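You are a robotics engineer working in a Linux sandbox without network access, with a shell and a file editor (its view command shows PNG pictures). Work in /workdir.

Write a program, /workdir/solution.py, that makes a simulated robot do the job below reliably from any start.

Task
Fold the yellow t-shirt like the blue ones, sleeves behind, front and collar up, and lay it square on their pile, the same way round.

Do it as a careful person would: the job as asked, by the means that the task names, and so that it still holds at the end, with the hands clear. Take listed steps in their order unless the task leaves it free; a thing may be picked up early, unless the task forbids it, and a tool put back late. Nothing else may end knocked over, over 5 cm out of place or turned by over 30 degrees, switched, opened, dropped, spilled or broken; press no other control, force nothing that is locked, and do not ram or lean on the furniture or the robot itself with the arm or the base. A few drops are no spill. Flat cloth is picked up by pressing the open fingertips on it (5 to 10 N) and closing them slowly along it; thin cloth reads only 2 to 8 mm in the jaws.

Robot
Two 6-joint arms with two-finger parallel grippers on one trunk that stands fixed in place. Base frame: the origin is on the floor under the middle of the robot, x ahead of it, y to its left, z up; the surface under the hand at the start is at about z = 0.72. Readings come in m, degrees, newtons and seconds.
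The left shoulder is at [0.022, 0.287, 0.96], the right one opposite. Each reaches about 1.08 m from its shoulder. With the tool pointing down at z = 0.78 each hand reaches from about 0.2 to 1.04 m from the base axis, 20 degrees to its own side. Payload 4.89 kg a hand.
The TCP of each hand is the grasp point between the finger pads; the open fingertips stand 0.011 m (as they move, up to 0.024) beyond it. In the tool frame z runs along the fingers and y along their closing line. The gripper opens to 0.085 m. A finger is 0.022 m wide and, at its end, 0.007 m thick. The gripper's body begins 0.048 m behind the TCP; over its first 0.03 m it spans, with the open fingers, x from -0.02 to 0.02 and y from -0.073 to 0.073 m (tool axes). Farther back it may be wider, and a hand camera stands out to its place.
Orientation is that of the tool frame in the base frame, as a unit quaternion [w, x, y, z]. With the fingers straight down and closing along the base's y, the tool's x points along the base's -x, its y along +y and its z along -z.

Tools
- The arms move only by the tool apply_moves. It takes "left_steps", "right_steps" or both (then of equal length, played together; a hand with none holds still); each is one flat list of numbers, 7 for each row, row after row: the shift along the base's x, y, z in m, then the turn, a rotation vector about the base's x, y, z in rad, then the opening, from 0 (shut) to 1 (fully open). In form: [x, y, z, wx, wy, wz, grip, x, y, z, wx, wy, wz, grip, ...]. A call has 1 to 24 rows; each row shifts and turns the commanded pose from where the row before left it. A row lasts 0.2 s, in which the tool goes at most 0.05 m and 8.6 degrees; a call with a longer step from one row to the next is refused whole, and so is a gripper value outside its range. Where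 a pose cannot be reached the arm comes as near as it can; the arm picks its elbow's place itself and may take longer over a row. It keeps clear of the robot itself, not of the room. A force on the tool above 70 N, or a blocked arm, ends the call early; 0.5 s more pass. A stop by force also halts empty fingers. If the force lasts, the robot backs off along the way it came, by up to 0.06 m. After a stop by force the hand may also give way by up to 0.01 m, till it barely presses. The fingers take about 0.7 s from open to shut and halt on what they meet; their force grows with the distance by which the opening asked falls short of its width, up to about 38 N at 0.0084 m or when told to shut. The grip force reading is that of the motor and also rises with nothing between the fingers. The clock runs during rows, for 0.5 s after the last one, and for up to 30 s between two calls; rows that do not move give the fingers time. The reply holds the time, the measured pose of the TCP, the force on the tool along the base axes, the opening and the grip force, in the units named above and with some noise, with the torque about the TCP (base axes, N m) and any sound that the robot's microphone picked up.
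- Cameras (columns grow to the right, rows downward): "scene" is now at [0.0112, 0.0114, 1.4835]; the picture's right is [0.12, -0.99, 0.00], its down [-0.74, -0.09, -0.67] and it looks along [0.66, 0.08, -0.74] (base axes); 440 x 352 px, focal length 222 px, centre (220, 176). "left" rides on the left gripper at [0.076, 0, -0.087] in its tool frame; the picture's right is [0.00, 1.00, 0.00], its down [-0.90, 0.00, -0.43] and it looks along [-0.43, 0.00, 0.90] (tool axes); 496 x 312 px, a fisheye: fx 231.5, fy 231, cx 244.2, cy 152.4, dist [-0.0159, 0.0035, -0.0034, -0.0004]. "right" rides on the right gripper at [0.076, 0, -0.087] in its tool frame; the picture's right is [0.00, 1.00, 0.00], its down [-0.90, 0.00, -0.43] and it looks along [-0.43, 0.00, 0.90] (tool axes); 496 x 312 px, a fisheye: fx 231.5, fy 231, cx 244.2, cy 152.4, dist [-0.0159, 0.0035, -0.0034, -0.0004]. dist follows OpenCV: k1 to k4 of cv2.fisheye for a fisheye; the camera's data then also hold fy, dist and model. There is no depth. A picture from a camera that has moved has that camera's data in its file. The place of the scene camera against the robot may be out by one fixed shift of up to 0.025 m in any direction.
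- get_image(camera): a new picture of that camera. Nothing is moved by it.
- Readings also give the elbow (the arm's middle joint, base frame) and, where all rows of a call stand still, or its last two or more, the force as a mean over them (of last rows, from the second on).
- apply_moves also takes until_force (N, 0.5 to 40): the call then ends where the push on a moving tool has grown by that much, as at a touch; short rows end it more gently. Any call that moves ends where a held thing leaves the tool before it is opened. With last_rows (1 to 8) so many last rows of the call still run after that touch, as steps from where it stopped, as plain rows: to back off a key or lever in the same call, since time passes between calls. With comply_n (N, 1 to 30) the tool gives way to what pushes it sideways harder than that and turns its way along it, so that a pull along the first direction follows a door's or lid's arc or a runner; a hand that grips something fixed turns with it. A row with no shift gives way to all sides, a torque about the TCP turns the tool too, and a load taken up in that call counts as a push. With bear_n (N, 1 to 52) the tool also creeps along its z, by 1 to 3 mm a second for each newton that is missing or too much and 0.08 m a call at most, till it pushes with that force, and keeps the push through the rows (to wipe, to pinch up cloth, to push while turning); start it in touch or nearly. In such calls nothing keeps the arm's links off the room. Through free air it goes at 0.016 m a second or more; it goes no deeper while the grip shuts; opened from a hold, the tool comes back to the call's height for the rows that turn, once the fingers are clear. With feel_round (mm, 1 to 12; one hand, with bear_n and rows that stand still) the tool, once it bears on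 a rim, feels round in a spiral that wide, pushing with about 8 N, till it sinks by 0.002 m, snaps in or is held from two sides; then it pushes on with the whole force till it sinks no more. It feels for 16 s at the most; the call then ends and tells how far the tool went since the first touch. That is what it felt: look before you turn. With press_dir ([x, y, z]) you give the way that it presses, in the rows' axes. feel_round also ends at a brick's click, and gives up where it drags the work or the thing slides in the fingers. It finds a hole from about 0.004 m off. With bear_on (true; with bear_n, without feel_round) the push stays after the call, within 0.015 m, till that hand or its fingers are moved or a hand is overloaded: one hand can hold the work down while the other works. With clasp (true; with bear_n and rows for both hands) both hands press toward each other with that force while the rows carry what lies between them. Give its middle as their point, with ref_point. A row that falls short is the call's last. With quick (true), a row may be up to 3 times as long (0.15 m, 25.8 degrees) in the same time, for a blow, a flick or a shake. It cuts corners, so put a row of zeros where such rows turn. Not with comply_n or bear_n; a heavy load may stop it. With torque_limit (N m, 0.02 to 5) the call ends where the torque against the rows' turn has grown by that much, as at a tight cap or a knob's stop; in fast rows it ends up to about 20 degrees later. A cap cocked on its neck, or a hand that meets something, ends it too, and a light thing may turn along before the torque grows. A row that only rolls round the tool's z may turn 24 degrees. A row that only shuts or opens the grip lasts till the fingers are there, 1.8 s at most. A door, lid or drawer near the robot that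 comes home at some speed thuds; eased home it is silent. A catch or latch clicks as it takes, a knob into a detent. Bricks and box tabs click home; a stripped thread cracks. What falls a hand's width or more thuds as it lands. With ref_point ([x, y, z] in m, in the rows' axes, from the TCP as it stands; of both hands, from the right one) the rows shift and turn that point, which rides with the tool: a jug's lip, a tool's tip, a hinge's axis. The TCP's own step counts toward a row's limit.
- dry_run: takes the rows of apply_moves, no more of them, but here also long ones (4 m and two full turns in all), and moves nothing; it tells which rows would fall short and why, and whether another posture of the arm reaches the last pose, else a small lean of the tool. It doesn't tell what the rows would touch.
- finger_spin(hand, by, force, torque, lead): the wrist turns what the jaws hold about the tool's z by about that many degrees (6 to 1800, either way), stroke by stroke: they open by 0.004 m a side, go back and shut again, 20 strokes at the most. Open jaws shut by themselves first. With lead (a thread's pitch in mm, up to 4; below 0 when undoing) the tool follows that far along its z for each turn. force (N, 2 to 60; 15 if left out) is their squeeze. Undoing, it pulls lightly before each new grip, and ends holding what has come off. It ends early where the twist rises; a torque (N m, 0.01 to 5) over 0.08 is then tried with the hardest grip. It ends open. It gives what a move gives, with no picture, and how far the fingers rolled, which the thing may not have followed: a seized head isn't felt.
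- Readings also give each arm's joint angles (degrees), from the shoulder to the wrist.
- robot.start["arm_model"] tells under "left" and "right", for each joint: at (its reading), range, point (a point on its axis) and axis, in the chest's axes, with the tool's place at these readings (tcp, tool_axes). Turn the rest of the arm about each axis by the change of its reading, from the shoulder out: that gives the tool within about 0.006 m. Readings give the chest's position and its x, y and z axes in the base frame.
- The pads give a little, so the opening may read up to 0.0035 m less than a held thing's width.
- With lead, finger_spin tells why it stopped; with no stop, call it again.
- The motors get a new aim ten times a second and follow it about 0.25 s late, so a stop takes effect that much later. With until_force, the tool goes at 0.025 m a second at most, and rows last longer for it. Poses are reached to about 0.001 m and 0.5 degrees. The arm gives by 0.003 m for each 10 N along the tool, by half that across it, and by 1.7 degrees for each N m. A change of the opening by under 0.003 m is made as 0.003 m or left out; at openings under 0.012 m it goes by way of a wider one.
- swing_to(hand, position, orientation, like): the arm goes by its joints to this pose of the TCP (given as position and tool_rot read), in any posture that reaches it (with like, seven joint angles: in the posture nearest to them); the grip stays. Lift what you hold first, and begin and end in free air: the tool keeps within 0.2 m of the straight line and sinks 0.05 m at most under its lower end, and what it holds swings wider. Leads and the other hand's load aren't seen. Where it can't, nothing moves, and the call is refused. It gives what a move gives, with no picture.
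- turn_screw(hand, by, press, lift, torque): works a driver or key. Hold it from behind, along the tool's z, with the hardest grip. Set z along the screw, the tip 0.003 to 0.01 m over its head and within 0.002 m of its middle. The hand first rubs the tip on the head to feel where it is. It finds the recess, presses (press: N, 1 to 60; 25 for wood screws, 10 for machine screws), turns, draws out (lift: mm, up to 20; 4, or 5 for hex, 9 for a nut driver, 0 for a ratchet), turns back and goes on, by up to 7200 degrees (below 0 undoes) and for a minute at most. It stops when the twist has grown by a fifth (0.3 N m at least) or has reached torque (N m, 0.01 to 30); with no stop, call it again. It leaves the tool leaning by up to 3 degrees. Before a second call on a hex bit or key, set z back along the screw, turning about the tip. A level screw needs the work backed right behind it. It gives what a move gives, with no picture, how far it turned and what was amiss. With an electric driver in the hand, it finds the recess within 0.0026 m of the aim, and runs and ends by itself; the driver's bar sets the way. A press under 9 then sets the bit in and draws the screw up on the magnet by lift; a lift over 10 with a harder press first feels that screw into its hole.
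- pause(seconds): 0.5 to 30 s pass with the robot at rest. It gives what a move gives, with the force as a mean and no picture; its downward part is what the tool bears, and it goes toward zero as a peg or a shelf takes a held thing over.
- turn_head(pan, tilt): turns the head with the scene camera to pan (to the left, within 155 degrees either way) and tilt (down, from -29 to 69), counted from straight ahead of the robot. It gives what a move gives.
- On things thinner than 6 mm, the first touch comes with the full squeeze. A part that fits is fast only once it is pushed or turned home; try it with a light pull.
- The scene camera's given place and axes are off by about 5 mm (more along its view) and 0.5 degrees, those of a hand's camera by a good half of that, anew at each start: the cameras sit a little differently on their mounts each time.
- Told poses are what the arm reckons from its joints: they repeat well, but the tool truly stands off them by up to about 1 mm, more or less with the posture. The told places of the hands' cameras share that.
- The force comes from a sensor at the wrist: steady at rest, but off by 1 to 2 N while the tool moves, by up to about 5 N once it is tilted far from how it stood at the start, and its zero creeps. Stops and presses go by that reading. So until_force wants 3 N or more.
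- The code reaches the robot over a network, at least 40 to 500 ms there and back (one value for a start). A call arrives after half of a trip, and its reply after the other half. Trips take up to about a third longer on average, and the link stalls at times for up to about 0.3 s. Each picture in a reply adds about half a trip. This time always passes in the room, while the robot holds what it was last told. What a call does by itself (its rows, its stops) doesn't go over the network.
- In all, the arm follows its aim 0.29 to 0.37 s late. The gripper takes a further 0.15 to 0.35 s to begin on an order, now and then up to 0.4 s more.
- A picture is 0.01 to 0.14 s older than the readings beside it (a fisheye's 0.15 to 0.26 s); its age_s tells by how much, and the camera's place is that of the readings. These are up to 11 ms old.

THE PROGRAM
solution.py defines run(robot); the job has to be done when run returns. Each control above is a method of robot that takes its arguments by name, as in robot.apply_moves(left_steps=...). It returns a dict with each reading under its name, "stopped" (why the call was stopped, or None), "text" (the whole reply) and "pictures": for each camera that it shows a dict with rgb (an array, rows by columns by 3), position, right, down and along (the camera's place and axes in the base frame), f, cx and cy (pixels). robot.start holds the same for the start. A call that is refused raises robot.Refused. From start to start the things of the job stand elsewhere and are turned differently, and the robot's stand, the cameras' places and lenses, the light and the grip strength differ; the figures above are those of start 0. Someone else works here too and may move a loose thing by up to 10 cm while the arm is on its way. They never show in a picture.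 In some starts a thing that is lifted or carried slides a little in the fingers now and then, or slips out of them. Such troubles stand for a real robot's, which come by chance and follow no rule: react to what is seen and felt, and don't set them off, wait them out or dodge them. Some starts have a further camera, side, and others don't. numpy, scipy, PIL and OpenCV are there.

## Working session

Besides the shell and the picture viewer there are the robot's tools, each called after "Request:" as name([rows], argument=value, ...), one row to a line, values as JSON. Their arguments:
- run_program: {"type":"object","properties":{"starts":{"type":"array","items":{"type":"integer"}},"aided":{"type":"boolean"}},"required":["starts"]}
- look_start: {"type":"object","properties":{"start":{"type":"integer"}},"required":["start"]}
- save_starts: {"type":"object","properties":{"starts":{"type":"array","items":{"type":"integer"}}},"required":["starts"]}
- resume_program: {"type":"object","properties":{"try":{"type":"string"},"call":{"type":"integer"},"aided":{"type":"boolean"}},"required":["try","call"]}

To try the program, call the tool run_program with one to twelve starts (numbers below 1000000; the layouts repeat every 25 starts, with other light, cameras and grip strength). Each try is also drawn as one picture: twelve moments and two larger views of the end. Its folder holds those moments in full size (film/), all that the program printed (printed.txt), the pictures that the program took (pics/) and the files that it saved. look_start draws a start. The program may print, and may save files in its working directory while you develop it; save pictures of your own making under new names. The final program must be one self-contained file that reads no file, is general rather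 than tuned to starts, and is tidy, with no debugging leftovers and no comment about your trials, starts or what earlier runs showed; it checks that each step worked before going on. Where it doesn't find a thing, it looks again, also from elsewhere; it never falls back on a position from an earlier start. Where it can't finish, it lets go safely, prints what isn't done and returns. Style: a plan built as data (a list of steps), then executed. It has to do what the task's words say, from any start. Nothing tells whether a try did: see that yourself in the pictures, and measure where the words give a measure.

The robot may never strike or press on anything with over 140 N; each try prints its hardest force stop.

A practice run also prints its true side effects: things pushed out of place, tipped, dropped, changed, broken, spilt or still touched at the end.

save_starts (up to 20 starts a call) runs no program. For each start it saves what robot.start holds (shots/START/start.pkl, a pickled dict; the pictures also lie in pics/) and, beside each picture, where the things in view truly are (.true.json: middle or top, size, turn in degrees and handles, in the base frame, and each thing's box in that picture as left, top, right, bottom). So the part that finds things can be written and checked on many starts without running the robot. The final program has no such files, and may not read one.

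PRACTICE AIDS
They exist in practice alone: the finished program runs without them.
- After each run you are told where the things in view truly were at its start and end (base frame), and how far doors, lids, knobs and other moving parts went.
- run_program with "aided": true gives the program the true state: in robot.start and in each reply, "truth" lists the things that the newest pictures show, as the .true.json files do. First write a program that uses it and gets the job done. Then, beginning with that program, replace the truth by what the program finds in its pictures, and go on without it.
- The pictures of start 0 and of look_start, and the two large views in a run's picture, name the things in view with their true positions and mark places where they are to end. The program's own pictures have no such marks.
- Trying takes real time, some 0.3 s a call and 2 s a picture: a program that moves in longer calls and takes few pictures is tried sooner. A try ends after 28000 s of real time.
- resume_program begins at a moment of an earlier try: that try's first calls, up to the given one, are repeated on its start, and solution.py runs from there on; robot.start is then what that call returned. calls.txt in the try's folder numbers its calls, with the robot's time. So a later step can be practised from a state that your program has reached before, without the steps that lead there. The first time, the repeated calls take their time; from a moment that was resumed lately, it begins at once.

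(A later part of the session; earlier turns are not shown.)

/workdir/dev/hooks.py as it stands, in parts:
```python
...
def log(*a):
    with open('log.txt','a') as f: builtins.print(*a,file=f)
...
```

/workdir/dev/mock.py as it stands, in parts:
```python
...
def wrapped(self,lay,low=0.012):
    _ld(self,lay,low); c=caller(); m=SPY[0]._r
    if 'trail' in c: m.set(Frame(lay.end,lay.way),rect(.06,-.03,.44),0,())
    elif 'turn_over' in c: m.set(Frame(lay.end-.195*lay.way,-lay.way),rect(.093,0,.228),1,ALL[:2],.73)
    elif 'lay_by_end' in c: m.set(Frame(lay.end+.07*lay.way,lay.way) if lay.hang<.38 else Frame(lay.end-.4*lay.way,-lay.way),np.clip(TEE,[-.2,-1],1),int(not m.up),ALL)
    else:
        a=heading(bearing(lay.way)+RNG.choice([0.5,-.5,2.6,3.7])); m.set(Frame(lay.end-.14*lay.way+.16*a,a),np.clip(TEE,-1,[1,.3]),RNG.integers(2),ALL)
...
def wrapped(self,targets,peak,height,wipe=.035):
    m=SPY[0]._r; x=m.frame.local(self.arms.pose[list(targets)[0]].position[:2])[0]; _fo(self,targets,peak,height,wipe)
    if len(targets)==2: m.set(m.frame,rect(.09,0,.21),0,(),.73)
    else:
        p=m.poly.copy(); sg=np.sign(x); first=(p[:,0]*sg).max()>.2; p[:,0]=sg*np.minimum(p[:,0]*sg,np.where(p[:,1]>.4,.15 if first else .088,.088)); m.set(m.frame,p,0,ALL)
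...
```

```bash
cd /workdir && cat dev/sheets.py dev/lib.py dev/raw.py dev/mont.py dev/strip.py; ls runs | tail -20; for s in 0 1 2 3 4 5 6 8 9 10 13 14; do echo "== $s"; grep -E "SETBACK|PACKET|faults|END|force" runs/024_start$s/log.txt | cut -c1-190; done
```

```text
exec(open('/workdir/dev/lib.py').read())
cols,w=int(sys.argv[1]),int(sys.argv[2]); ims=[]; H=int(os.environ.get('H',150))
def face(t):
    c=np.array(t['own_corners'])[:,:2]; return 'up' if sum(c[i-1,0]*c[i,1]-c[i,0]*c[i-1,1] for i in range(4))>0 else 'dn'
for f in sys.argv[3:]:
    d=load(f)
    try: sh=Sheet(d['views'],d['centre'],d['table'],d.get('level',0.004))
    except Exception as e: print(f,e); continue
    m=(sh.points.min(0)+sh.points.max(0))/2
    c=sh.grid.pixel(m).astype(int).clip(H,sh.grid.size-H)-H; im=cv2.resize(bgr(sh.rgb[c[1]:c[1]+2*H,c[0]:c[0]+2*H]),(w,w),interpolation=cv2.INTER_CUBIC)
    t=d['shirt']
    if t and not os.environ.get('BARE'):
        for k,p in zip('12abN',t['own_corners']+[t['neck']]):
            q=((sh.grid.pixel(np.array(p[:2]))-c+.5)*w/2/H).astype(int); cv2.circle(im,tuple(q),2,(255,0,0),-1); cv2.putText(im,k,tuple(q+3),0,0.35,(255,0,0),1)
    cv2.putText(im,short(f).replace('lay_by_','')[1:]+' %s'%(t and face(t) or ''),(2,11),0,0.4,(0,0,255),1); ims.append(im)
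mont(ims,'/workdir/pics/a.png',cols,w,w)
import glob,pickle,sys,os
exec(''.join(open(f).read() for f in sorted(glob.glob('/workdir/src/[a-y]_*.py'))))
sys.path.insert(0,'/workdir/dev')
from mont import mont
np.set_printoptions(precision=3, suppress=True, linewidth=200)
def load(f):
    d=pickle.load(open(f,'rb')); vs=[]
    for p,c,cl in d['views']:
        v=View.__new__(View); v.picture,v.camera=p,c; H,W=p['rgb'].shape[:2]; v.clear=np.unpackbits(cl)[:H*W].reshape(H,W); vs.append(v)
    d['views']=vs; d['table']=d['table'] and Table(**d['table']); d['shirt']=d['truth'].get('yellow t-shirt')
    return d
def bgr(rgb): return np.ascontiguousarray(np.clip(rgb,0,255).astype('u1')[...,::-1])
def label(im,t,y=14): cv2.putText(im,t,(3,y),0,0.5,(0,0,255),1); return im
def short(f): return f.replace('runs/','').replace('start','s').replace('.pkl','').replace('/workdir/','')
exec(open('/workdir/dev/lib.py').read())
cols,z=int(sys.argv[1]),float(sys.argv[2]); ims=[]
for f in sys.argv[3:]:
    d=load(f)
    for v in d['views'][:int(os.environ.get('N',2))]:
        rgb=v.picture['rgb']; m=largest_blob(yellowness(rgb)>0.4); r,c=np.nonzero(m)
        if not len(r): continue
        h,w=int(os.environ.get('H',200)),int(os.environ.get('W',220)); r0=np.clip((r.min()+r.max()-h)//2,0,rgb.shape[0]-h); c0=np.clip((c.min()+c.max()-w)//2,0,rgb.shape[1]-w)
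        im=rgb[r0:r0+h,c0:c0+w].astype('f4'); med=np.median(rgb[m],0).mean(); im=(im-med*.35)*1.6
        ims.append(label(cv2.resize(bgr(im),None,fx=z,fy=z,interpolation=cv2.INTER_CUBIC),short(f)))
mont(ims,'/workdir/pics/a.png',cols,int(w*z),int(h*z))
import sys,cv2,numpy as np,glob,os
def mont(files,out,cols=4,w=480,h=320):
    ims=[]
    for f in files:
        i=cv2.imread(f) if isinstance(f,str) else f
        s=min(w/i.shape[1],h/i.shape[0]); i=cv2.resize(i,None,fx=s,fy=s,interpolation=cv2.INTER_AREA if s<1 else cv2.INTER_CUBIC)
        t=np.zeros((h,w,3),'u1'); t[:min(h,i.shape[0]),:min(w,i.shape[1])]=i[:h,:w]
        if isinstance(f,str): cv2.putText(t,f.replace('runs/','').replace('/pics','').replace('.png','').replace('start','s'),(3,14),0,0.45,(0,0,255),1)
        ims.append(t)
    while len(ims)%cols: ims.append(np.zeros((h,w,3),'u1'))
    cv2.imwrite(out,np.vstack([np.hstack(ims[r:r+cols]) for r in range(0,len(ims),cols)]))
if __name__=='__main__':
    mont(sys.argv[4:],'/workdir/pics/a.png',int(sys.argv[1]),int(sys.argv[2]),int(sys.argv[3]))
exec(open('/workdir/dev/lib.py').read())
N=np.array([0.828,-0.247]); ah=unit(N-np.array([0.469,-0.415])); o=N+0.012*ah+0.004*-left_of(ah); lf=left_of(ah)
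ims=[]
for f in sys.argv[1:]:
    d=load(f); g=Grid(o-float(os.environ.get("Y",0.21))*ah,0.25,0.0008,tuple(ah)); v=d['views'][0]
    rgb,valid=v.flattened(g,0.01); im=bgr((rgb-60)*1.5)
    for x in (-0.095,0,0.095): cv2.line(im,tuple(g.pixel(o+x*lf).astype(int)),tuple(g.pixel(o+x*lf-.45*ah).astype(int)),(255,0,0),1)
    for y in (0,.1,.2,.3,.4): cv2.line(im,tuple(g.pixel(o+.12*lf-y*ah).astype(int)),tuple(g.pixel(o+.13*lf-y*ah).astype(int)),(255,0,0),1)
    ims.append(label(im[:,110:-110].copy(),short(f)))
mont(ims,'pics/a.png',4,405,625)
023_start2
023_start3
023_start4
023_start5
023_start6
023_start7
023_start8
023_start9
024_start0
024_start1
024_start10
024_start13
024_start14
024_start2
024_start3
024_start4
024_start5
024_start6
024_start8
024_start9
== 0
> [7 8s] pinch {right:Grip(edge=[ 0.611 -0.145] inward=[0.685 0.729] bite=0.035 rake=0.070 top=0.040 outside=0.012 turn=0.000 force=4.500)} 
  9 13.3 lay_by_far_tips/trail/pinch/squeeze r[ 0.618 -0.139  0.75 ] F[-0.2  0.4  3.3] o47.3 stopped in row 3 (right hand): the force on the tool changed by as much as was asked; the 
> [15 28s] pinch {right:Grip(edge=[ 0.652 -0.096] inward=[0.129 0.992] bite=0.035 rake=0.070 top=0.020 outside=0.012 turn=0.000 force=4.500)} 
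  17 32.2 lay_by_far_tips/trail/pinch/squeeze r[ 0.653 -0.086  0.744] F[-0.3 -0.3  3.1] o47.6 stopped in row 2 (right hand): the force on the tool changed by as much as was asked; the 
> [22 46s] pinch {left:Grip(edge=[0.646 0.262] inward=[ 0.157 -0.988] bite=0.035 rake=0.070 top=0.020 outside=0.012 turn=0.000 force=4.500)} 
  24 50.5 spread_out/lay_by_far_tips/pinch/squeeze l[0.647 0.252 0.743] F[-0.1 -0.6  0.9] o46.8 stopped in row 2 (left hand): the force on the tool changed by as much as was asked; the c
  27 58.9 spread_out/lay_by_far_tips/pull_taut l[0.514 0.327 1.093] F[ 0.5 -3.6 -0.9] o3.9 r[ 0.516 -0.153  1.095] F[-0.2  3.2 -0.1] o3.1 stopped in row 9 (left hand): the force on the tool 
> [31 66s] lay_by_end {left:Grip(edge=[0.557 0.222] inward=[0.996 0.087] bite=0.030 rake=0.070 top=0.015 outside=0.012 turn=0.000 force=4.500) right:Grip(edge=[ 0.571 -0.044] inward=[0.996 0
> [31 66s] pinch {left:Grip(edge=[0.557 0.222] inward=[0.996 0.087] bite=0.030 rake=0.070 top=0.015 outside=0.012 turn=-0.053 force=4.500) right:Grip(edge=[ 0.571 -0.044] inward=[0.996 0.087
  33 71.3 spread_out/lay_by_end/pinch/squeeze l[0.565 0.223 0.744] F[-0.2 -0.3  0.8] o42.0 stopped in row 2 (left hand): the force on the tool changed by as much as was asked; the c
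  34 72.9 spread_out/lay_by_end/pinch/squeeze r[ 0.579 -0.044  0.744] F[-0.3  0.   2.1] o42.0 stopped in row 2 (right hand): the force on the tool changed by as much as was asked; the 
> [41 89s] pinch {right:Grip(edge=[ 0.616 -0.218] inward=[0. 1.] bite=0.026 rake=0.070 top=0.019 outside=0.012 turn=0.000 force=4.500)} 
  43 93.5 fold_side/fold_flap/pinch/squeeze r[ 0.616 -0.214  0.744] F[-0.1  0.6  1.7] o38.4 stopped in row 2 (right hand): the force on the tool changed by as much as was asked; the 
> [48 101s] pinch {right:Grip(edge=[ 0.871 -0.128] inward=[0. 1.] bite=0.020 rake=0.070 top=0.015 outside=0.012 turn=0.000 force=4.500)} 
  50 105.3 fold_side/fold_flap/pinch/squeeze r[ 0.872 -0.125  0.745] F[0.2 0.4 2.1] o31.6 stopped in row 2 (right hand): the force on the tool changed by as much as was asked; the 
> [55 112s] pinch {left:Grip(edge=[0.616 0.241] inward=[-0. -1.] bite=0.026 rake=0.070 top=0.016 outside=0.012 turn=0.000 force=4.500)} 
  57 116.5 fold_side/fold_flap/pinch/squeeze l[0.616 0.235 0.744] F[-0.6 -0.4  0.5] o38.1 stopped in row 2 (left hand): the force on the tool changed by as much as was asked; the c
> [62 124s] pinch {left:Grip(edge=[0.871 0.122] inward=[-0. -1.] bite=0.020 rake=0.070 top=0.015 outside=0.012 turn=0.000 force=4.500)} 
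  64 128.2 fold_side/fold_flap/pinch/squeeze l[0.872 0.12  0.747] F[-0.7 -0.5  1.6] o31.9 stopped in row 2 (left hand): the force on the tool changed by as much as was asked; the c
> [69 135s] pinch {left:Grip(edge=[0.912 0.082] inward=[-1.  0.] bite=0.035 rake=0.070 top=0.025 outside=0.012 turn=0.000 force=4.500) right:Grip(edge=[ 0.916 -0.05 ] inward=[-1.  0.] bite=0
  71 141.0 fold_hem/pinch/squeeze l[0.902 0.088 0.744] F[0.  0.1 0.8] o47.3 stopped in row 2 (left hand): the force on the tool changed by as much as was asked; the c
  72 143.0 fold_hem/pinch/squeeze r[ 0.905 -0.058  0.746] F[-0.3 -0.6  1.2] o47.3 stopped in row 2 (right hand): the force on the tool changed by as much as was asked; the 
  PACKET B([0.588 0.004],-175.8,0.178x0.202,h0.000)
> [77 153s] pinch {left:Grip(edge=[0.684 0.079] inward=[-0.997 -0.073] bite=0.035 rake=0.100 top=0.035 outside=0.012 turn=0.074 force=4.500) right:Grip(edge=[ 0.688 -0.055] inward=[-0.997 -0
  79 158.9 turn_over/pinch/squeeze l[0.674 0.084 0.748] F[0.1 0.7 2.3] o47.3 stopped in row 2 (left hand): the force on the tool changed by as much as was asked; the c
  80 161.3 turn_over/pinch/squeeze r[ 0.679 -0.061  0.748] F[-0.6  0.   4.3] o47.6 stopped in row 2 (right hand): the force on the tool changed by as much as was asked; the 
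  PACKET B([0.634 0.043],6.5,0.181x0.213,h0.000)
< faults []
  89 181.6 line_up/slide r[0.588 0.004 0.746] F[0.3 0.3 2.1] o74.5 stopped in row 2 (right hand): the force on the tool changed by as much as was asked; the 
  PACKET B([ 1.024 -0.207],-17.9,0.184x0.208,h0.000)
> [92 188s] pinch {right:Grip(edge=[ 0.907 -0.258] inward=[0.916 0.401] bite=0.045 rake=0.120 top=0.030 outside=0.012 turn=-0.064 force=4.500)} 
  94 192.4 draw_onto_pile/pinch/squeeze r[ 0.92  -0.252  0.744] F[ 0.1 -0.1  3.1] o56.8 stopped in row 2 (right hand): the force on the tool changed by as much as was asked; the 
  PACKET B([ 0.782 -0.352],-15.7,0.192x0.213,h0.000)
< faults []
END 98 201.5
== 1
> [7 8s] pinch {right:Grip(edge=[ 0.598 -0.095] inward=[0.349 0.937] bite=0.035 rake=0.070 top=0.040 outside=0.012 turn=0.000 force=4.500)} 
  9 13.4 lay_by_far_tips/trail/pinch/squeeze r[ 0.602 -0.085  0.749] F[-0.2 -0.9  2.4] o47.2 stopped in row 3 (right hand): the force on the tool changed by as much as was asked; the 
> [15 28s] pinch {right:Grip(edge=[ 0.706 -0.073] inward=[-0.301  0.954] bite=0.035 rake=0.070 top=0.020 outside=0.012 turn=0.000 force=4.500)} 
  17 32.4 lay_by_far_tips/trail/pinch/squeeze r[ 0.703 -0.063  0.744] F[-0.3 -0.1  2.3] o47.5 stopped in row 2 (right hand): the force on the tool changed by as much as was asked; the 
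> [22 46s] pinch {left:Grip(edge=[0.645 0.246] inward=[ 0.596 -0.803] bite=0.035 rake=0.070 top=0.020 outside=0.012 turn=0.000 force=4.500)} 
  24 50.5 spread_out/lay_by_far_tips/pinch/squeeze l[0.651 0.239 0.744] F[ 0.  -0.4  0.6] o47.5 stopped in row 2 (left hand): the force on the tool changed by as much as was asked; the c
  27 58.6 spread_out/lay_by_far_tips/pull_taut l[0.466 0.317 1.091] F[ 0.6 -3.3 -0.4] o4.3 r[ 0.517 -0.165  1.095] F[-0.2  3.1 -0.2] o3.3 stopped in row 10 (right hand): the force on the too
> [31 66s] lay_by_end {left:Grip(edge=[0.553 0.24 ] inward=[0.996 0.087] bite=0.030 rake=0.070 top=0.015 outside=0.012 turn=0.000 force=4.500) right:Grip(edge=[ 0.585 -0.025] inward=[0.996 0
> [31 66s] pinch {left:Grip(edge=[0.553 0.24 ] inward=[0.996 0.087] bite=0.030 rake=0.070 top=0.015 outside=0.012 turn=-0.225 force=4.500) right:Grip(edge=[ 0.585 -0.025] inward=[0.996 0.087
  33 71.6 spread_out/lay_by_end/pinch/squeeze l[0.561 0.241 0.744] F[-0.2 -0.8  1.2] o42.2 stopped in row 2 (left hand): the force on the tool changed by as much as was asked; the c
  34 73.2 spread_out/lay_by_end/pinch/squeeze r[ 0.593 -0.024  0.744] F[-0.2  0.   1.9] o42.9 stopped in row 2 (right hand): the force on the tool changed by as much as was asked; the 
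> [41 92s] pinch {right:Grip(edge=[ 0.575 -0.189] inward=[0.07  0.998] bite=0.026 rake=0.070 top=0.027 outside=0.012 turn=0.000 force=4.500)} 
  43 97.5 fold_side/fold_flap/pinch/squeeze r[ 0.575 -0.184  0.745] F[0.6 0.3 1.7] o38.0 stopped in row 2 (right hand): the force on the tool changed by as much as was asked; the 
> [48 105s] pinch {right:Grip(edge=[ 0.837 -0.097] inward=[0.07  0.998] bite=0.020 rake=0.070 top=0.015 outside=0.012 turn=0.000 force=4.500)} 
  50 109.5 fold_side/fold_flap/pinch/squeeze r[ 0.838 -0.095  0.747] F[-0.4 -0.2  2.6] o31.7 stopped in row 2 (right hand): the force on the tool changed by as much as was asked; the 
> [55 116s] pinch {left:Grip(edge=[0.606 0.255] inward=[-0.07  -0.998] bite=0.026 rake=0.070 top=0.022 outside=0.012 turn=0.000 force=4.500)} 
  57 121.5 fold_side/fold_flap/pinch/squeeze l[0.606 0.249 0.745] F[ 0.4 -0.4  0.7] o38.3 stopped in row 2 (left hand): the force on the tool changed by as much as was asked; the c
> [62 130s] pinch {left:Grip(edge=[0.852 0.122] inward=[-0.07  -0.998] bite=0.020 rake=0.070 top=0.015 outside=0.012 turn=0.000 force=4.500)} 
  64 134.1 fold_side/fold_flap/pinch/squeeze l[0.853 0.12  0.747] F[0.  0.  2.7] o32.0 stopped in row 2 (left hand): the force on the tool changed by as much as was asked; the c
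> [69 142s] pinch {left:Grip(edge=[0.9   0.072] inward=[-0.998  0.07 ] bite=0.035 rake=0.070 top=0.025 outside=0.012 turn=0.000 force=4.500) right:Grip(edge=[ 0.888 -0.059] inward=[-0.998  0
  71 147.4 fold_hem/pinch/squeeze l[0.891 0.081 0.747] F[ 0.  -0.4  2.3] o46.9 stopped in row 2 (left hand): the force on the tool changed by as much as was asked; the c
  72 149.5 fold_hem/pinch/squeeze r[ 0.877 -0.067  0.747] F[-1.2  0.   2. ] o46.9 stopped in row 2 (right hand): the force on the tool changed by as much as was asked; the 
  PACKET B([0.561 0.031],177.5,0.190x0.204,h0.000)
> [77 159s] pinch {left:Grip(edge=[0.661 0.099] inward=[-0.999  0.044] bite=0.035 rake=0.100 top=0.035 outside=0.012 turn=0.070 force=4.500) right:Grip(edge=[ 0.651 -0.046] inward=[-0.999  0
  79 165.4 turn_over/pinch/squeeze l[0.653 0.105 0.749] F[ 0.7 -0.4  3.9] o46.9 stopped in row 2 (left hand): the force on the tool changed by as much as was asked; the c
  80 167.9 turn_over/pinch/squeeze r[ 0.642 -0.051  0.748] F[-0.6  0.3  3. ] o46.9 stopped in row 2 (right hand): the force on the tool changed by as much as was asked; the 
  PACKET B([0.585 0.008],0.4,0.192x0.212,h0.000)
< faults [something sticks out]
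SETBACK ('the shirt is not folded neatly: something sticks out',) ['run:1711', 'run:1618', 'wrapped:1676', 'turn_over:1529', 'check_neat:1533']
> [88 183s] pinch {left:Grip(edge=[0.667 0.127] inward=[-0.492 -0.871] bite=0.035 rake=0.070 top=0.020 outside=0.012 turn=0.000 force=4.500)} 
  90 188.1 lay_by_far_tips/trail/pinch/squeeze l[0.662 0.118 0.748] F[ 0.3 -0.6  2.8] o47.5 stopped in row 2 (left hand): the force on the tool changed by as much as was asked; the c
> [96 203s] pinch {left:Grip(edge=[0.764 0.081] inward=[-0.925 -0.38 ] bite=0.035 rake=0.070 top=0.020 outside=0.012 turn=0.000 force=4.500)} 
  98 208.9 lay_by_far_tips/trail/pinch/squeeze l[0.754 0.078 0.744] F[ 0.  -0.4  0.6] o46.9 stopped in row 2 (left hand): the force on the tool changed by as much as was asked; the c
> [104 226s] pinch {right:Grip(edge=[0.678 0.049] inward=[0. 1.] bite=0.035 rake=0.070 top=0.020 outside=0.012 turn=0.000 force=4.500)} 
  106 230.0 spread_out/lay_by_far_tips/pinch/squeeze r[0.678 0.059 0.744] F[0.1 0.4 1.4] o47.5 stopped in row 2 (right hand): the force on the tool changed by as much as was asked; the 
  109 238.8 spread_out/lay_by_far_tips/pull_taut l[0.465 0.412 1.094] F[ 0.3 -3.6 -0.6] o2.3 r[ 0.518 -0.109  1.092] F[-0.3  3.2 -0.4] o2.3 stopped in row 10 (right hand): the force on the t
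< truncated lines 158-566 >
...ght hand): the force on the tool changed by as much as was asked; the 
> [49 113s] pinch {left:Grip(edge=[0.486 0.174] inward=[ 0.756 -0.655] bite=0.035 rake=0.070 top=0.020 outside=0.012 turn=0.000 force=4.500)} 
  51 118.1 lay_by_far_tips/trail/pinch/squeeze l[0.494 0.168 0.743] F[0.7 0.  1.6] o47.1 stopped in row 2 (left hand): the force on the tool changed by as much as was asked; the c
> [56 133s] pinch {right:Grip(edge=[ 0.596 -0.055] inward=[0.197 0.98 ] bite=0.035 rake=0.070 top=0.020 outside=0.012 turn=0.000 force=4.500)} 
  58 136.8 spread_out/lay_by_far_tips/pinch/squeeze r[ 0.598 -0.044  0.744] F[0.3 0.3 1.3] o46.7 stopped in row 2 (right hand): the force on the tool changed by as much as was asked; the 
  61 145.3 spread_out/lay_by_far_tips/pull_taut l[0.466 0.358 1.095] F[ 0.4 -3.6  0. ] o3.0 r[ 0.519 -0.155  1.091] F[-1.1  4.1 -0.4] o3.4 stopped in row 11 (left hand): the force on the too
> [65 152s] lay_by_end {left:Grip(edge=[0.612 0.073] inward=[0.643 0.766] bite=0.030 rake=0.070 top=0.015 outside=0.012 turn=0.000 force=4.500) right:Grip(edge=[ 0.804 -0.088] inward=[0.643 
> [65 152s] pinch {left:Grip(edge=[0.612 0.073] inward=[0.643 0.766] bite=0.030 rake=0.070 top=0.015 outside=0.012 turn=-0.873 force=4.500) right:Grip(edge=[ 0.804 -0.088] inward=[0.643 0.76
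  67 157.1 spread_out/lay_by_end/pinch/squeeze l[0.618 0.079 0.744] F[ 0.3 -0.2  0.6] o42.6 stopped in row 2 (left hand): the force on the tool changed by as much as was asked; the c
  68 158.8 spread_out/lay_by_end/pinch/squeeze r[ 0.809 -0.082  0.745] F[-0.5  0.2  1.7] o42.6 stopped in row 2 (right hand): the force on the tool changed by as much as was asked; the 
> [74 174s] lay_by_end {left:Grip(edge=[0.482 0.1  ] inward=[0.962 0.274] bite=0.030 rake=0.070 top=0.015 outside=0.012 turn=0.000 force=4.500) right:Grip(edge=[ 0.551 -0.157] inward=[0.962 
> [74 174s] pinch {left:Grip(edge=[0.482 0.1  ] inward=[0.962 0.274] bite=0.030 rake=0.070 top=0.015 outside=0.012 turn=-0.261 force=4.500) right:Grip(edge=[ 0.551 -0.157] inward=[0.962 0.27
  76 179.8 spread_out/lay_by_end/pinch/squeeze l[0.49  0.102 0.744] F[0.  0.2 1.5] o42.2 stopped in row 2 (left hand): the force on the tool changed by as much as was asked; the c
  77 181.5 spread_out/lay_by_end/pinch/squeeze r[ 0.558 -0.155  0.744] F[-0.2  0.4  0.3] o41.4 stopped in row 2 (right hand): the force on the tool changed by as much as was asked; the 
> [83 196s] pinch {right:Grip(edge=[ 0.596 -0.163] inward=[0. 1.] bite=0.026 rake=0.070 top=0.035 outside=0.012 turn=0.000 force=4.500)} 
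  85 201.8 fold_side/fold_flap/pinch/squeeze r[ 0.596 -0.157  0.745] F[-0.2  0.   2.5] o38.0 stopped in row 2 (right hand): the force on the tool changed by as much as was asked; the 
> [90 209s] pinch {right:Grip(edge=[ 0.851 -0.13 ] inward=[0. 1.] bite=0.020 rake=0.070 top=0.015 outside=0.012 turn=0.000 force=4.500)} 
  92 213.8 fold_side/fold_flap/pinch/squeeze r[ 0.851 -0.128  0.745] F[-0.7  0.6  1.4] o31.5 stopped in row 2 (right hand): the force on the tool changed by as much as was asked; the 
> [97 221s] pinch {left:Grip(edge=[0.596 0.193] inward=[-0. -1.] bite=0.026 rake=0.070 top=0.035 outside=0.012 turn=0.000 force=4.500)} 
  99 225.9 fold_side/fold_flap/pinch/squeeze l[0.595 0.187 0.745] F[-0.7  1.1  3.2] o37.6 stopped in row 2 (left hand): the force on the tool changed by as much as was asked; the c
> [104 233s] pinch {left:Grip(edge=[0.851 0.124] inward=[-0. -1.] bite=0.020 rake=0.070 top=0.015 outside=0.012 turn=0.000 force=4.500)} 
  106 237.4 fold_side/fold_flap/pinch/squeeze l[0.851 0.122 0.746] F[-0.4  0.7  2.2] o31.9 stopped in row 2 (left hand): the force on the tool changed by as much as was asked; the c
> [111 244s] pinch {left:Grip(edge=[0.905 0.067] inward=[-1.  0.] bite=0.035 rake=0.070 top=0.025 outside=0.012 turn=0.000 force=4.500) right:Grip(edge=[ 0.883 -0.066] inward=[-1.  0.] bite=
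  113 249.9 fold_hem/pinch/squeeze l[0.894 0.072 0.746] F[0.1 0.2 2.2] o47.5 stopped in row 2 (left hand): the force on the tool changed by as much as was asked; the c
  114 252.0 fold_hem/pinch/squeeze r[ 0.874 -0.071  0.745] F[0.2 0.2 0.7] o47.1 stopped in row 2 (right hand): the force on the tool changed by as much as was asked; the 
  PACKET B([0.566 0.006],-175.3,0.196x0.195,h0.000)
> [119 262s] pinch {left:Grip(edge=[0.653 0.09 ] inward=[-0.997 -0.082] bite=0.035 rake=0.100 top=0.035 outside=0.012 turn=0.012 force=4.500) right:Grip(edge=[ 0.667 -0.062] inward=[-0.997 -
  121 266.9 turn_over/pinch/squeeze l[0.644 0.092 0.779] F[-0.5  2.  -0.2] o47.1 stopped in row 1 (left hand): the force on the tool changed by as much as was asked (hand 
  122 268.2 turn_over/pinch/squeeze r[ 0.657 -0.066  0.77 ] F[-0.7 -0.3  0.2] o47.1 stopped in row 2 (right hand): the force on the tool changed by as much as was asked (hand
SETBACK ('the cloth slipped out of the fingers',) ['run:1711', 'run:1618', 'wrapped:1676', 'turn_over:1526', 'check_hold:1013']
> [129 281s] pinch {right:Grip(edge=[ 0.509 -0.084] inward=[0.799 0.602] bite=0.035 rake=0.070 top=0.040 outside=0.012 turn=0.000 force=4.500)} 
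  131 287.4 lay_by_far_tips/trail/pinch/squeeze r[ 0.518 -0.078  0.748] F[0.1 0.4 2.3] o47.5 stopped in row 3 (right hand): the force on the tool changed by as much as was asked; the 
> [137 302s] pinch {right:Grip(edge=[ 0.571 -0.128] inward=[-0.14  0.99] bite=0.035 rake=0.070 top=0.020 outside=0.012 turn=0.000 force=4.500)} 
  139 307.4 lay_by_far_tips/trail/pinch/squeeze r[ 0.57  -0.117  0.745] F[-0.2  0.   2.9] o47.1 stopped in row 2 (right hand): the force on the tool changed by as much as was asked; the 
> [144 321s] pinch {left:Grip(edge=[ 0.648 -0.05 ] inward=[-0.339 -0.941] bite=0.035 rake=0.070 top=0.020 outside=0.012 turn=0.000 force=4.500)} 
  146 325.0 spread_out/lay_by_far_tips/pinch/squeeze l[ 0.645 -0.06   0.743] F[-0.4  0.2  1.5] o47.1 stopped in row 2 (left hand): the force on the tool changed by as much as was asked; the 
END 148 330.1
== 14
> [7 8s] pinch {right:Grip(edge=[ 0.695 -0.271] inward=[0.555 0.832] bite=0.035 rake=0.070 top=0.040 outside=0.012 turn=0.000 force=4.500)} 
  9 13.6 lay_by_far_tips/trail/pinch/squeeze r[ 0.701 -0.263  0.75 ] F[-0.6  0.2  2.3] o47.3 stopped in row 3 (right hand): the force on the tool changed by as much as was asked; the 
> [15 29s] pinch {right:Grip(edge=[ 0.668 -0.039] inward=[ 0.762 -0.648] bite=0.035 rake=0.070 top=0.020 outside=0.012 turn=0.000 force=4.500)} 
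  17 34.3 lay_by_far_tips/trail/pinch/squeeze r[ 0.676 -0.045  0.744] F[-0.2  0.1  1.3] o47.6 stopped in row 2 (right hand): the force on the tool changed by as much as was asked; the 
> [22 48s] pinch {left:Grip(edge=[0.639 0.043] inward=[ 0.665 -0.747] bite=0.035 rake=0.070 top=0.020 outside=0.012 turn=0.000 force=4.500)} 
  24 52.5 spread_out/lay_by_far_tips/pinch/squeeze l[0.646 0.035 0.743] F[ 0.  -0.1  1. ] o47.6 stopped in row 2 (left hand): the force on the tool changed by as much as was asked; the c
  27 62.7 spread_out/lay_by_far_tips/pull_taut l[0.564 0.254 1.092] F[ 0.5 -3.4 -0.6] o3.1 r[ 0.566 -0.278  1.095] F[ 0.1  3.1 -0.6] o4.4 stopped in row 11 (right hand): the force on the too
> [31 70s] lay_by_end {left:Grip(edge=[ 0.661 -0.027] inward=[0.707 0.707] bite=0.030 rake=0.070 top=0.015 outside=0.012 turn=0.000 force=4.500) right:Grip(edge=[ 0.838 -0.204] inward=[0.707
> [31 70s] pinch {left:Grip(edge=[ 0.661 -0.027] inward=[0.707 0.707] bite=0.030 rake=0.070 top=0.015 outside=0.012 turn=-0.785 force=4.500) right:Grip(edge=[ 0.838 -0.204] inward=[0.707 0.7
  33 74.8 spread_out/lay_by_end/pinch/squeeze l[ 0.666 -0.021  0.743] F[ 0.4 -0.2  1.4] o42.2 stopped in row 2 (left hand): the force on the tool changed by as much as was asked; the c
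  34 76.5 spread_out/lay_by_end/pinch/squeeze r[ 0.844 -0.199  0.746] F[0.2 0.3 1.3] o41.5 stopped in row 2 (right hand): the force on the tool changed by as much as was asked; the 
> [40 91s] lay_by_end {left:Grip(edge=[0.499 0.151] inward=[0.999 0.037] bite=0.030 rake=0.070 top=0.015 outside=0.012 turn=0.000 force=4.500) right:Grip(edge=[ 0.503 -0.115] inward=[0.999 0
> [40 91s] pinch {left:Grip(edge=[0.499 0.151] inward=[0.999 0.037] bite=0.030 rake=0.070 top=0.015 outside=0.012 turn=-0.015 force=4.500) right:Grip(edge=[ 0.503 -0.115] inward=[0.999 0.037
  42 97.0 spread_out/lay_by_end/pinch/squeeze l[0.506 0.151 0.743] F[ 0.7 -0.5  1.2] o41.5 stopped in row 2 (left hand): the force on the tool changed by as much as was asked; the c
  43 98.6 spread_out/lay_by_end/pinch/squeeze r[ 0.51  -0.115  0.744] F[0.4 0.3 1. ] o42.2 stopped in row 2 (right hand): the force on the tool changed by as much as was asked; the 
> [49 113s] pinch {right:Grip(edge=[ 0.614 -0.182] inward=[-0.03  1.  ] bite=0.026 rake=0.070 top=0.035 outside=0.012 turn=0.000 force=4.500)} 
  51 118.1 fold_side/fold_flap/pinch/squeeze r[ 0.614 -0.177  0.746] F[ 0.1 -0.1  2.2] o37.7 stopped in row 2 (right hand): the force on the tool changed by as much as was asked; the 
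> [56 125s] pinch {right:Grip(edge=[ 0.866 -0.094] inward=[-0.03  1.  ] bite=0.020 rake=0.070 top=0.015 outside=0.012 turn=0.000 force=4.500)} 
  58 129.6 fold_side/fold_flap/pinch/squeeze r[ 0.867 -0.092  0.748] F[0.4 0.1 2. ] o32.3 stopped in row 2 (right hand): the force on the tool changed by as much as was asked; the 
> [63 136s] pinch {left:Grip(edge=[0.603 0.178] inward=[ 0.03 -1.  ] bite=0.026 rake=0.070 top=0.035 outside=0.012 turn=0.000 force=4.500)} 
  65 141.8 fold_side/fold_flap/pinch/squeeze l[0.603 0.173 0.745] F[0.  0.2 2.7] o38.4 stopped in row 2 (left hand): the force on the tool changed by as much as was asked; the c
> [70 149s] pinch {left:Grip(edge=[0.859 0.142] inward=[ 0.03 -1.  ] bite=0.020 rake=0.070 top=0.015 outside=0.012 turn=0.000 force=4.500)} 
  72 153.3 fold_side/fold_flap/pinch/squeeze l[0.86  0.139 0.746] F[ 0.  -1.   2.1] o32.3 stopped in row 2 (left hand): the force on the tool changed by as much as was asked; the c
> [77 160s] pinch {left:Grip(edge=[0.911 0.062] inward=[-1.   -0.03] bite=0.035 rake=0.070 top=0.025 outside=0.012 turn=0.000 force=4.500) right:Grip(edge=[ 0.911 -0.07 ] inward=[-1.   -0.03
  79 165.9 fold_hem/pinch/squeeze l[0.9   0.07  0.745] F[-0.1 -1.4  1. ] o47.3 stopped in row 2 (left hand): the force on the tool changed by as much as was asked; the c
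  80 167.9 fold_hem/pinch/squeeze r[ 0.899 -0.079  0.746] F[0.8 0.9 1.4] o46.9 stopped in row 2 (right hand): the force on the tool changed by as much as was asked; the 
  PACKET B([ 0.579 -0.006],179.5,0.173x0.198,h0.000)
> [85 178s] pinch {left:Grip(edge=[0.67  0.059] inward=[-1.     0.009] bite=0.035 rake=0.100 top=0.035 outside=0.012 turn=-0.105 force=4.500) right:Grip(edge=[ 0.684 -0.073] inward=[-1.     
  87 184.2 turn_over/pinch/squeeze l[0.661 0.066 0.748] F[ 0.3 -1.2  2.8] o47.3 stopped in row 2 (left hand): the force on the tool changed by as much as was asked; the c
  88 186.7 turn_over/pinch/squeeze r[ 0.674 -0.078  0.749] F[0.2 0.9 2.5] o46.9 stopped in row 2 (right hand): the force on the tool changed by as much as was asked; the 
  PACKET B([ 0.629 -0.008],3.3,0.190x0.209,h0.000)
< faults []
  97 207.9 line_up/slide r[ 0.63  -0.007  0.745] F[0.  0.1 1.8] o74.5 stopped in row 2 (right hand): the force on the tool changed by as much as was asked; the 
  PACKET B([ 0.869 -0.153],22.8,0.193x0.206,h0.000)
> [100 213s] pinch {right:Grip(edge=[ 0.815 -0.273] inward=[0.408 0.913] bite=0.045 rake=0.120 top=0.030 outside=0.012 turn=-0.013 force=4.500)} 
  102 217.3 draw_onto_pile/pinch/squeeze r[ 0.822 -0.26   0.745] F[-0.5  0.   2.6] o57.5 stopped in row 2 (right hand): the force on the tool changed by as much as was asked; the 
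  PACKET B([ 0.727 -0.43 ],28.3,0.189x0.207,h0.000)
< faults [something sticks out]
SETBACK ('the shirt is not folded neatly: something sticks out',) ['run:1711', 'run:1618', 'wrapped:1676', 'check_stack:1582', 'check_neat:1533']
> [109 230s] pinch {right:Grip(edge=[ 0.878 -0.447] inward=[-0.929  0.369] bite=0.035 rake=0.070 top=0.020 outside=0.012 turn=0.000 force=4.500)} 
  111 235.7 lay_by_far_tips/trail/pinch/squeeze r[ 0.869 -0.444  0.788] F[0.5 0.3 1.7] o47.6 stopped in row 2 (right hand): the force on the tool changed by as much as was asked; the 
  114 241.7 lay_by_far_tips/trail/pinch/squeeze r[ 0.861 -0.442  0.782] F[-0.2  0.5  2.4] o69.4 stopped in row 2 (right hand): the force on the tool changed by as much as was asked; the 
> [121 259s] pinch {right:Grip(edge=[ 0.764 -0.093] inward=[ 0.054 -0.999] bite=0.035 rake=0.070 top=0.040 outside=0.012 turn=0.000 force=4.500)} 
  123 265.4 lay_by_far_tips/trail/pinch/squeeze r[ 0.765 -0.103  0.745] F[-0.5  0.4  2.2] o46.9 stopped in row 3 (right hand): the force on the tool changed by as much as was asked; the 
> [128 279s] pinch {left:Grip(edge=[0.655 0.021] inward=[ 0.567 -0.824] bite=0.035 rake=0.070 top=0.020 outside=0.012 turn=0.000 force=4.500)} 
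  130 283.7 spread_out/lay_by_far_tips/pinch/squeeze l[0.661 0.012 0.744] F[ 0.  -0.3  2.1] o47.3 stopped in row 2 (left hand): the force on the tool changed by as much as was asked; the c
  133 293.3 spread_out/lay_by_far_tips/pull_taut l[0.564 0.234 1.089] F[ 0.4 -3.  -0.4] o3.1 r[ 0.566 -0.26   1.095] F[ 0.6  3.5 -0.3] o4.1 stopped in row 11 (left hand): the force on the to
> [137 300s] lay_by_end {left:Grip(edge=[0.844 0.215] inward=[ 0.766 -0.643] bite=0.030 rake=0.070 top=0.015 outside=0.012 turn=0.000 force=4.500) right:Grip(edge=[0.684 0.024] inward=[ 0.76
> [137 300s] pinch {left:Grip(edge=[0.844 0.215] inward=[ 0.766 -0.643] bite=0.030 rake=0.070 top=0.015 outside=0.012 turn=0.698 force=4.500) right:Grip(edge=[0.684 0.024] inward=[ 0.766 -0.
  139 305.5 spread_out/lay_by_end/pinch/squeeze l[0.849 0.21  0.743] F[ 0.3 -0.6  1.3] o42.2 stopped in row 2 (left hand): the force on the tool changed by as much as was asked; the c
  140 307.2 spread_out/lay_by_end/pinch/squeeze r[0.69  0.019 0.744] F[-0.2 -0.3  0.4] o42.5 stopped in row 2 (right hand): the force on the tool changed by as much as was asked; the 
> [146 322s] lay_by_end {left:Grip(edge=[0.52  0.146] inward=[ 0.999 -0.05 ] bite=0.030 rake=0.070 top=0.015 outside=0.012 turn=0.000 force=4.500) right:Grip(edge=[ 0.489 -0.119] inward=[ 0.
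> [146 322s] pinch {left:Grip(edge=[0.52  0.146] inward=[ 0.999 -0.05 ] bite=0.030 rake=0.070 top=0.015 outside=0.012 turn=0.120 force=4.500) right:Grip(edge=[ 0.489 -0.119] inward=[ 0.999 -
  148 327.9 spread_out/lay_by_end/pinch/squeeze l[0.528 0.146 0.744] F[ 0.7 -1.5  0.6] o42.8 stopped in row 2 (left hand): the force on the tool changed by as much as was asked; the c
  149 329.7 spread_out/lay_by_end/pinch/squeeze r[ 0.496 -0.119  0.743] F[-0.3 -0.1  1.7] o42.5 stopped in row 2 (right hand): the force on the tool changed by as much as was asked; the 
SETBACK ('the right hand did not get where it was sent',) ['lay_by_end:1406', 'wrapped:1676', 'pinch:978', 'squeeze:998', 'move:334']
END 150 332.1
```

```bash
cd /workdir && cat > dev/sum.sh <<'EOF'
#!/bin/bash
# compact summary of run logs: dev/sum.sh 024 [starts]
r=$1; shift
for d in $(if [ $# -gt 0 ]; then for s in "$@"; do echo runs/${r}_start$s; done; else ls -d runs/${r}_start* | sort -t t -k3 -n; fi); do
echo "== ${d#runs/}"
grep -E "^SETBACK|PACKET|^< faults \[.+\]|^END|REFUSED|Error|stopped in" $d/log.txt | grep -v "changed by as much" | sed -E "s/\['run.*//; s/\[.wrapped.*//; s/,h0.000//" | cut -c1-${W:-170}
done
EOF
chmod +x dev/sum.sh; W=260 dev/sum.sh 024 3 4 8 9 10; for s in 0 1 2 3 4 5 6 8 9 10 13 14; do echo $s $(ls runs/024_start$s | grep ^v | sed 's/.pkl//; s/lay_by_//; s/fold_//' | tr '\n' ' '); done
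```

```text
== 024_start3
  PACKET B([0.674 0.004],178.8,0.203x0.194)
  PACKET B([0.693 0.016],0.4,0.212x0.223)
< faults [its collar does not show in the middle]
SETBACK ('the shirt is not folded neatly: its collar does not show in the middle',) 
END 140 332.7
== 024_start4
  53 122.2 spread_out/lay_by_end/pinch/squeeze l[0.533 0.146 0.746] F[1.  1.2 2.3] o7.3 r[ 0.497 -0.118  0.746] F[ 0.3 -0.1  0.6] o26.1 stopped in row 5 (right hand): the force on the tool passed its limit at 70 N (the reading stops so far: 1, the hardest at 7
SETBACK ('the right hand did not get where it was sent',) ['lay_by_end:1406', 'wrapped:1676', 'pinch:978', 'squeeze:998', 'move:334']
  PACKET B([0.583 0.01 ],-170.7,0.209x0.193)
  PACKET B([0.634 0.041],7.4,0.214x0.208)
< faults [its size is off its collar does not show in the middle]
SETBACK ('the shirt is not folded neatly: its size is off, its collar does not show in the middle',) 
END 153 332.9
== 024_start8
  PACKET B([0.621 0.036],179.8,0.191x0.189)
  PACKET B([0.652 0.044],3.3,0.229x0.210)
< faults [its size is off something sticks out]
SETBACK ('the shirt is not folded neatly: its size is off, something sticks out',) 
SETBACK ('the left hand did not get where it was sent',) ['fold_hem:1495', 'wrapped:1676', 'pinch:978', 'squeeze:998', 'move:334']
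  140 323.9 _run_module_as_main/_run_code/release_all l[0.553 0.2   0.75 ] F[0.4 0.1 1.4] o25.3 r[0.58  0.053 0.761] F[-0.5  0.7  0.3] o28.3 stopped in row 5 (left hand): the force on the tool passed its limit at 73 N (the readings stops so far: 1, the hardest
SETBACK ('the left hand did not get where it was sent',) ['<module>:74', 'run:1711', 'run:1622', 'release_all:1026', 'move:334']
END 140 323.9
== 024_start9
END 117 332.5
== 024_start10
  PACKET B([0.752 0.338],-6.9,0.186x0.205)
  PACKET B([0.652 0.291],176.1,0.205x0.212)
< faults [its collar does not show in the middle]
SETBACK ('the shirt is not folded neatly: its collar does not show in the middle',) 
END 132 334.6
0 v01_far_tips v02_far_tips v03_far_tips v04_end v05_flap v06_flap v07_flap v08_flap v09_hem v10_turn_over v11_line_up v12_check_stack
1 v01_far_tips v02_far_tips v03_far_tips v04_end v05_flap v06_flap v07_flap v08_flap v09_hem v10_turn_over v11_refind_shirt v12_far_tips v13_far_tips v14_far_tips v15_end v16_flap v17_flap v18_flap v19_flap
2 v01_far_tips v02_far_tips v03_far_tips v04_end v05_end v06_end v07_flap v08_flap v09_flap v10_flap v11_hem v12_turn_over v13_refind_shirt v14_far_tips v15_far_tips v16_far_tips v17_end
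3 v01_far_tips v02_far_tips v03_far_tips v04_end v05_flap v06_flap v07_flap v08_flap v09_hem v10_turn_over v11_refind_shirt v12_far_tips v13_far_tips v14_far_tips v15_far_tips v16_far_tips v17_far_tips
4 v01_far_tips v02_far_tips v03_far_tips v04_end v05_end v06_refind_shirt v07_end v08_flap v09_flap v10_flap v11_flap v12_hem v13_turn_over v14_refind_shirt v15_far_tips v16_far_tips v17_far_tips v18_end
5 v01_far_tips v02_far_tips v03_far_tips v04_end v05_flap v06_flap v07_flap v08_flap v09_hem v10_turn_over v11_line_up v12_check_stack
6 v01_far_tips v02_far_tips v03_far_tips v04_end v05_flap v06_flap v07_flap v08_flap v09_hem v10_turn_over v11_line_up v12_check_stack
8 v01_far_tips v02_far_tips v03_far_tips v04_end v05_flap v06_flap v07_hem v08_turn_over v09_refind_shirt v10_far_tips v11_far_tips v12_far_tips v13_end v14_flap v15_flap v16_flap v17_flap
9 v01_far_tips v02_far_tips v03_far_tips v04_end v05_end v06_far_tips v07_far_tips v08_end v09_far_tips v10_far_tips v11_end v12_end
10 v01_far_tips v02_far_tips v03_far_tips v04_end v05_end v06_flap v07_flap v08_flap v09_flap v10_hem v11_turn_over v12_refind_shirt v13_far_tips v14_far_tips v15_far_tips v16_end
13 v01_far_tips v02_far_tips v03_far_tips v04_end v05_end v06_far_tips v07_far_tips v08_end v09_end v10_flap v11_flap v12_flap v13_flap v14_hem v15_refind_shirt v16_far_tips v17_far_tips
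14 v01_far_tips v02_far_tips v03_far_tips v04_end v05_end v06_flap v07_flap v08_flap v09_flap v10_hem v11_turn_over v12_line_up v13_check_stack v14_refind_shirt v15_far_tips v16_far_tips v17_far_tips v18_end
```

```bash
cd /workdir && rm -f pics/a.png; R=runs/024_start; BARE=1 H=140 python3 dev/sheets.py 7 270 ${R}3/v0[4-9]*.pkl ${R}3/v10*.pkl ${R}4/v0[7-9]*.pkl ${R}4/v1[0-3]*.pkl ${R}10/v0[5-9]*.pkl ${R}10/v1[01]*.pkl ${R}14/v0[5-9]*.pkl ${R}14/v1[01]*.pkl ${R}13/v09*.pkl ${R}13/v1[0-5]*.pkl
```

```text
(no output)
```

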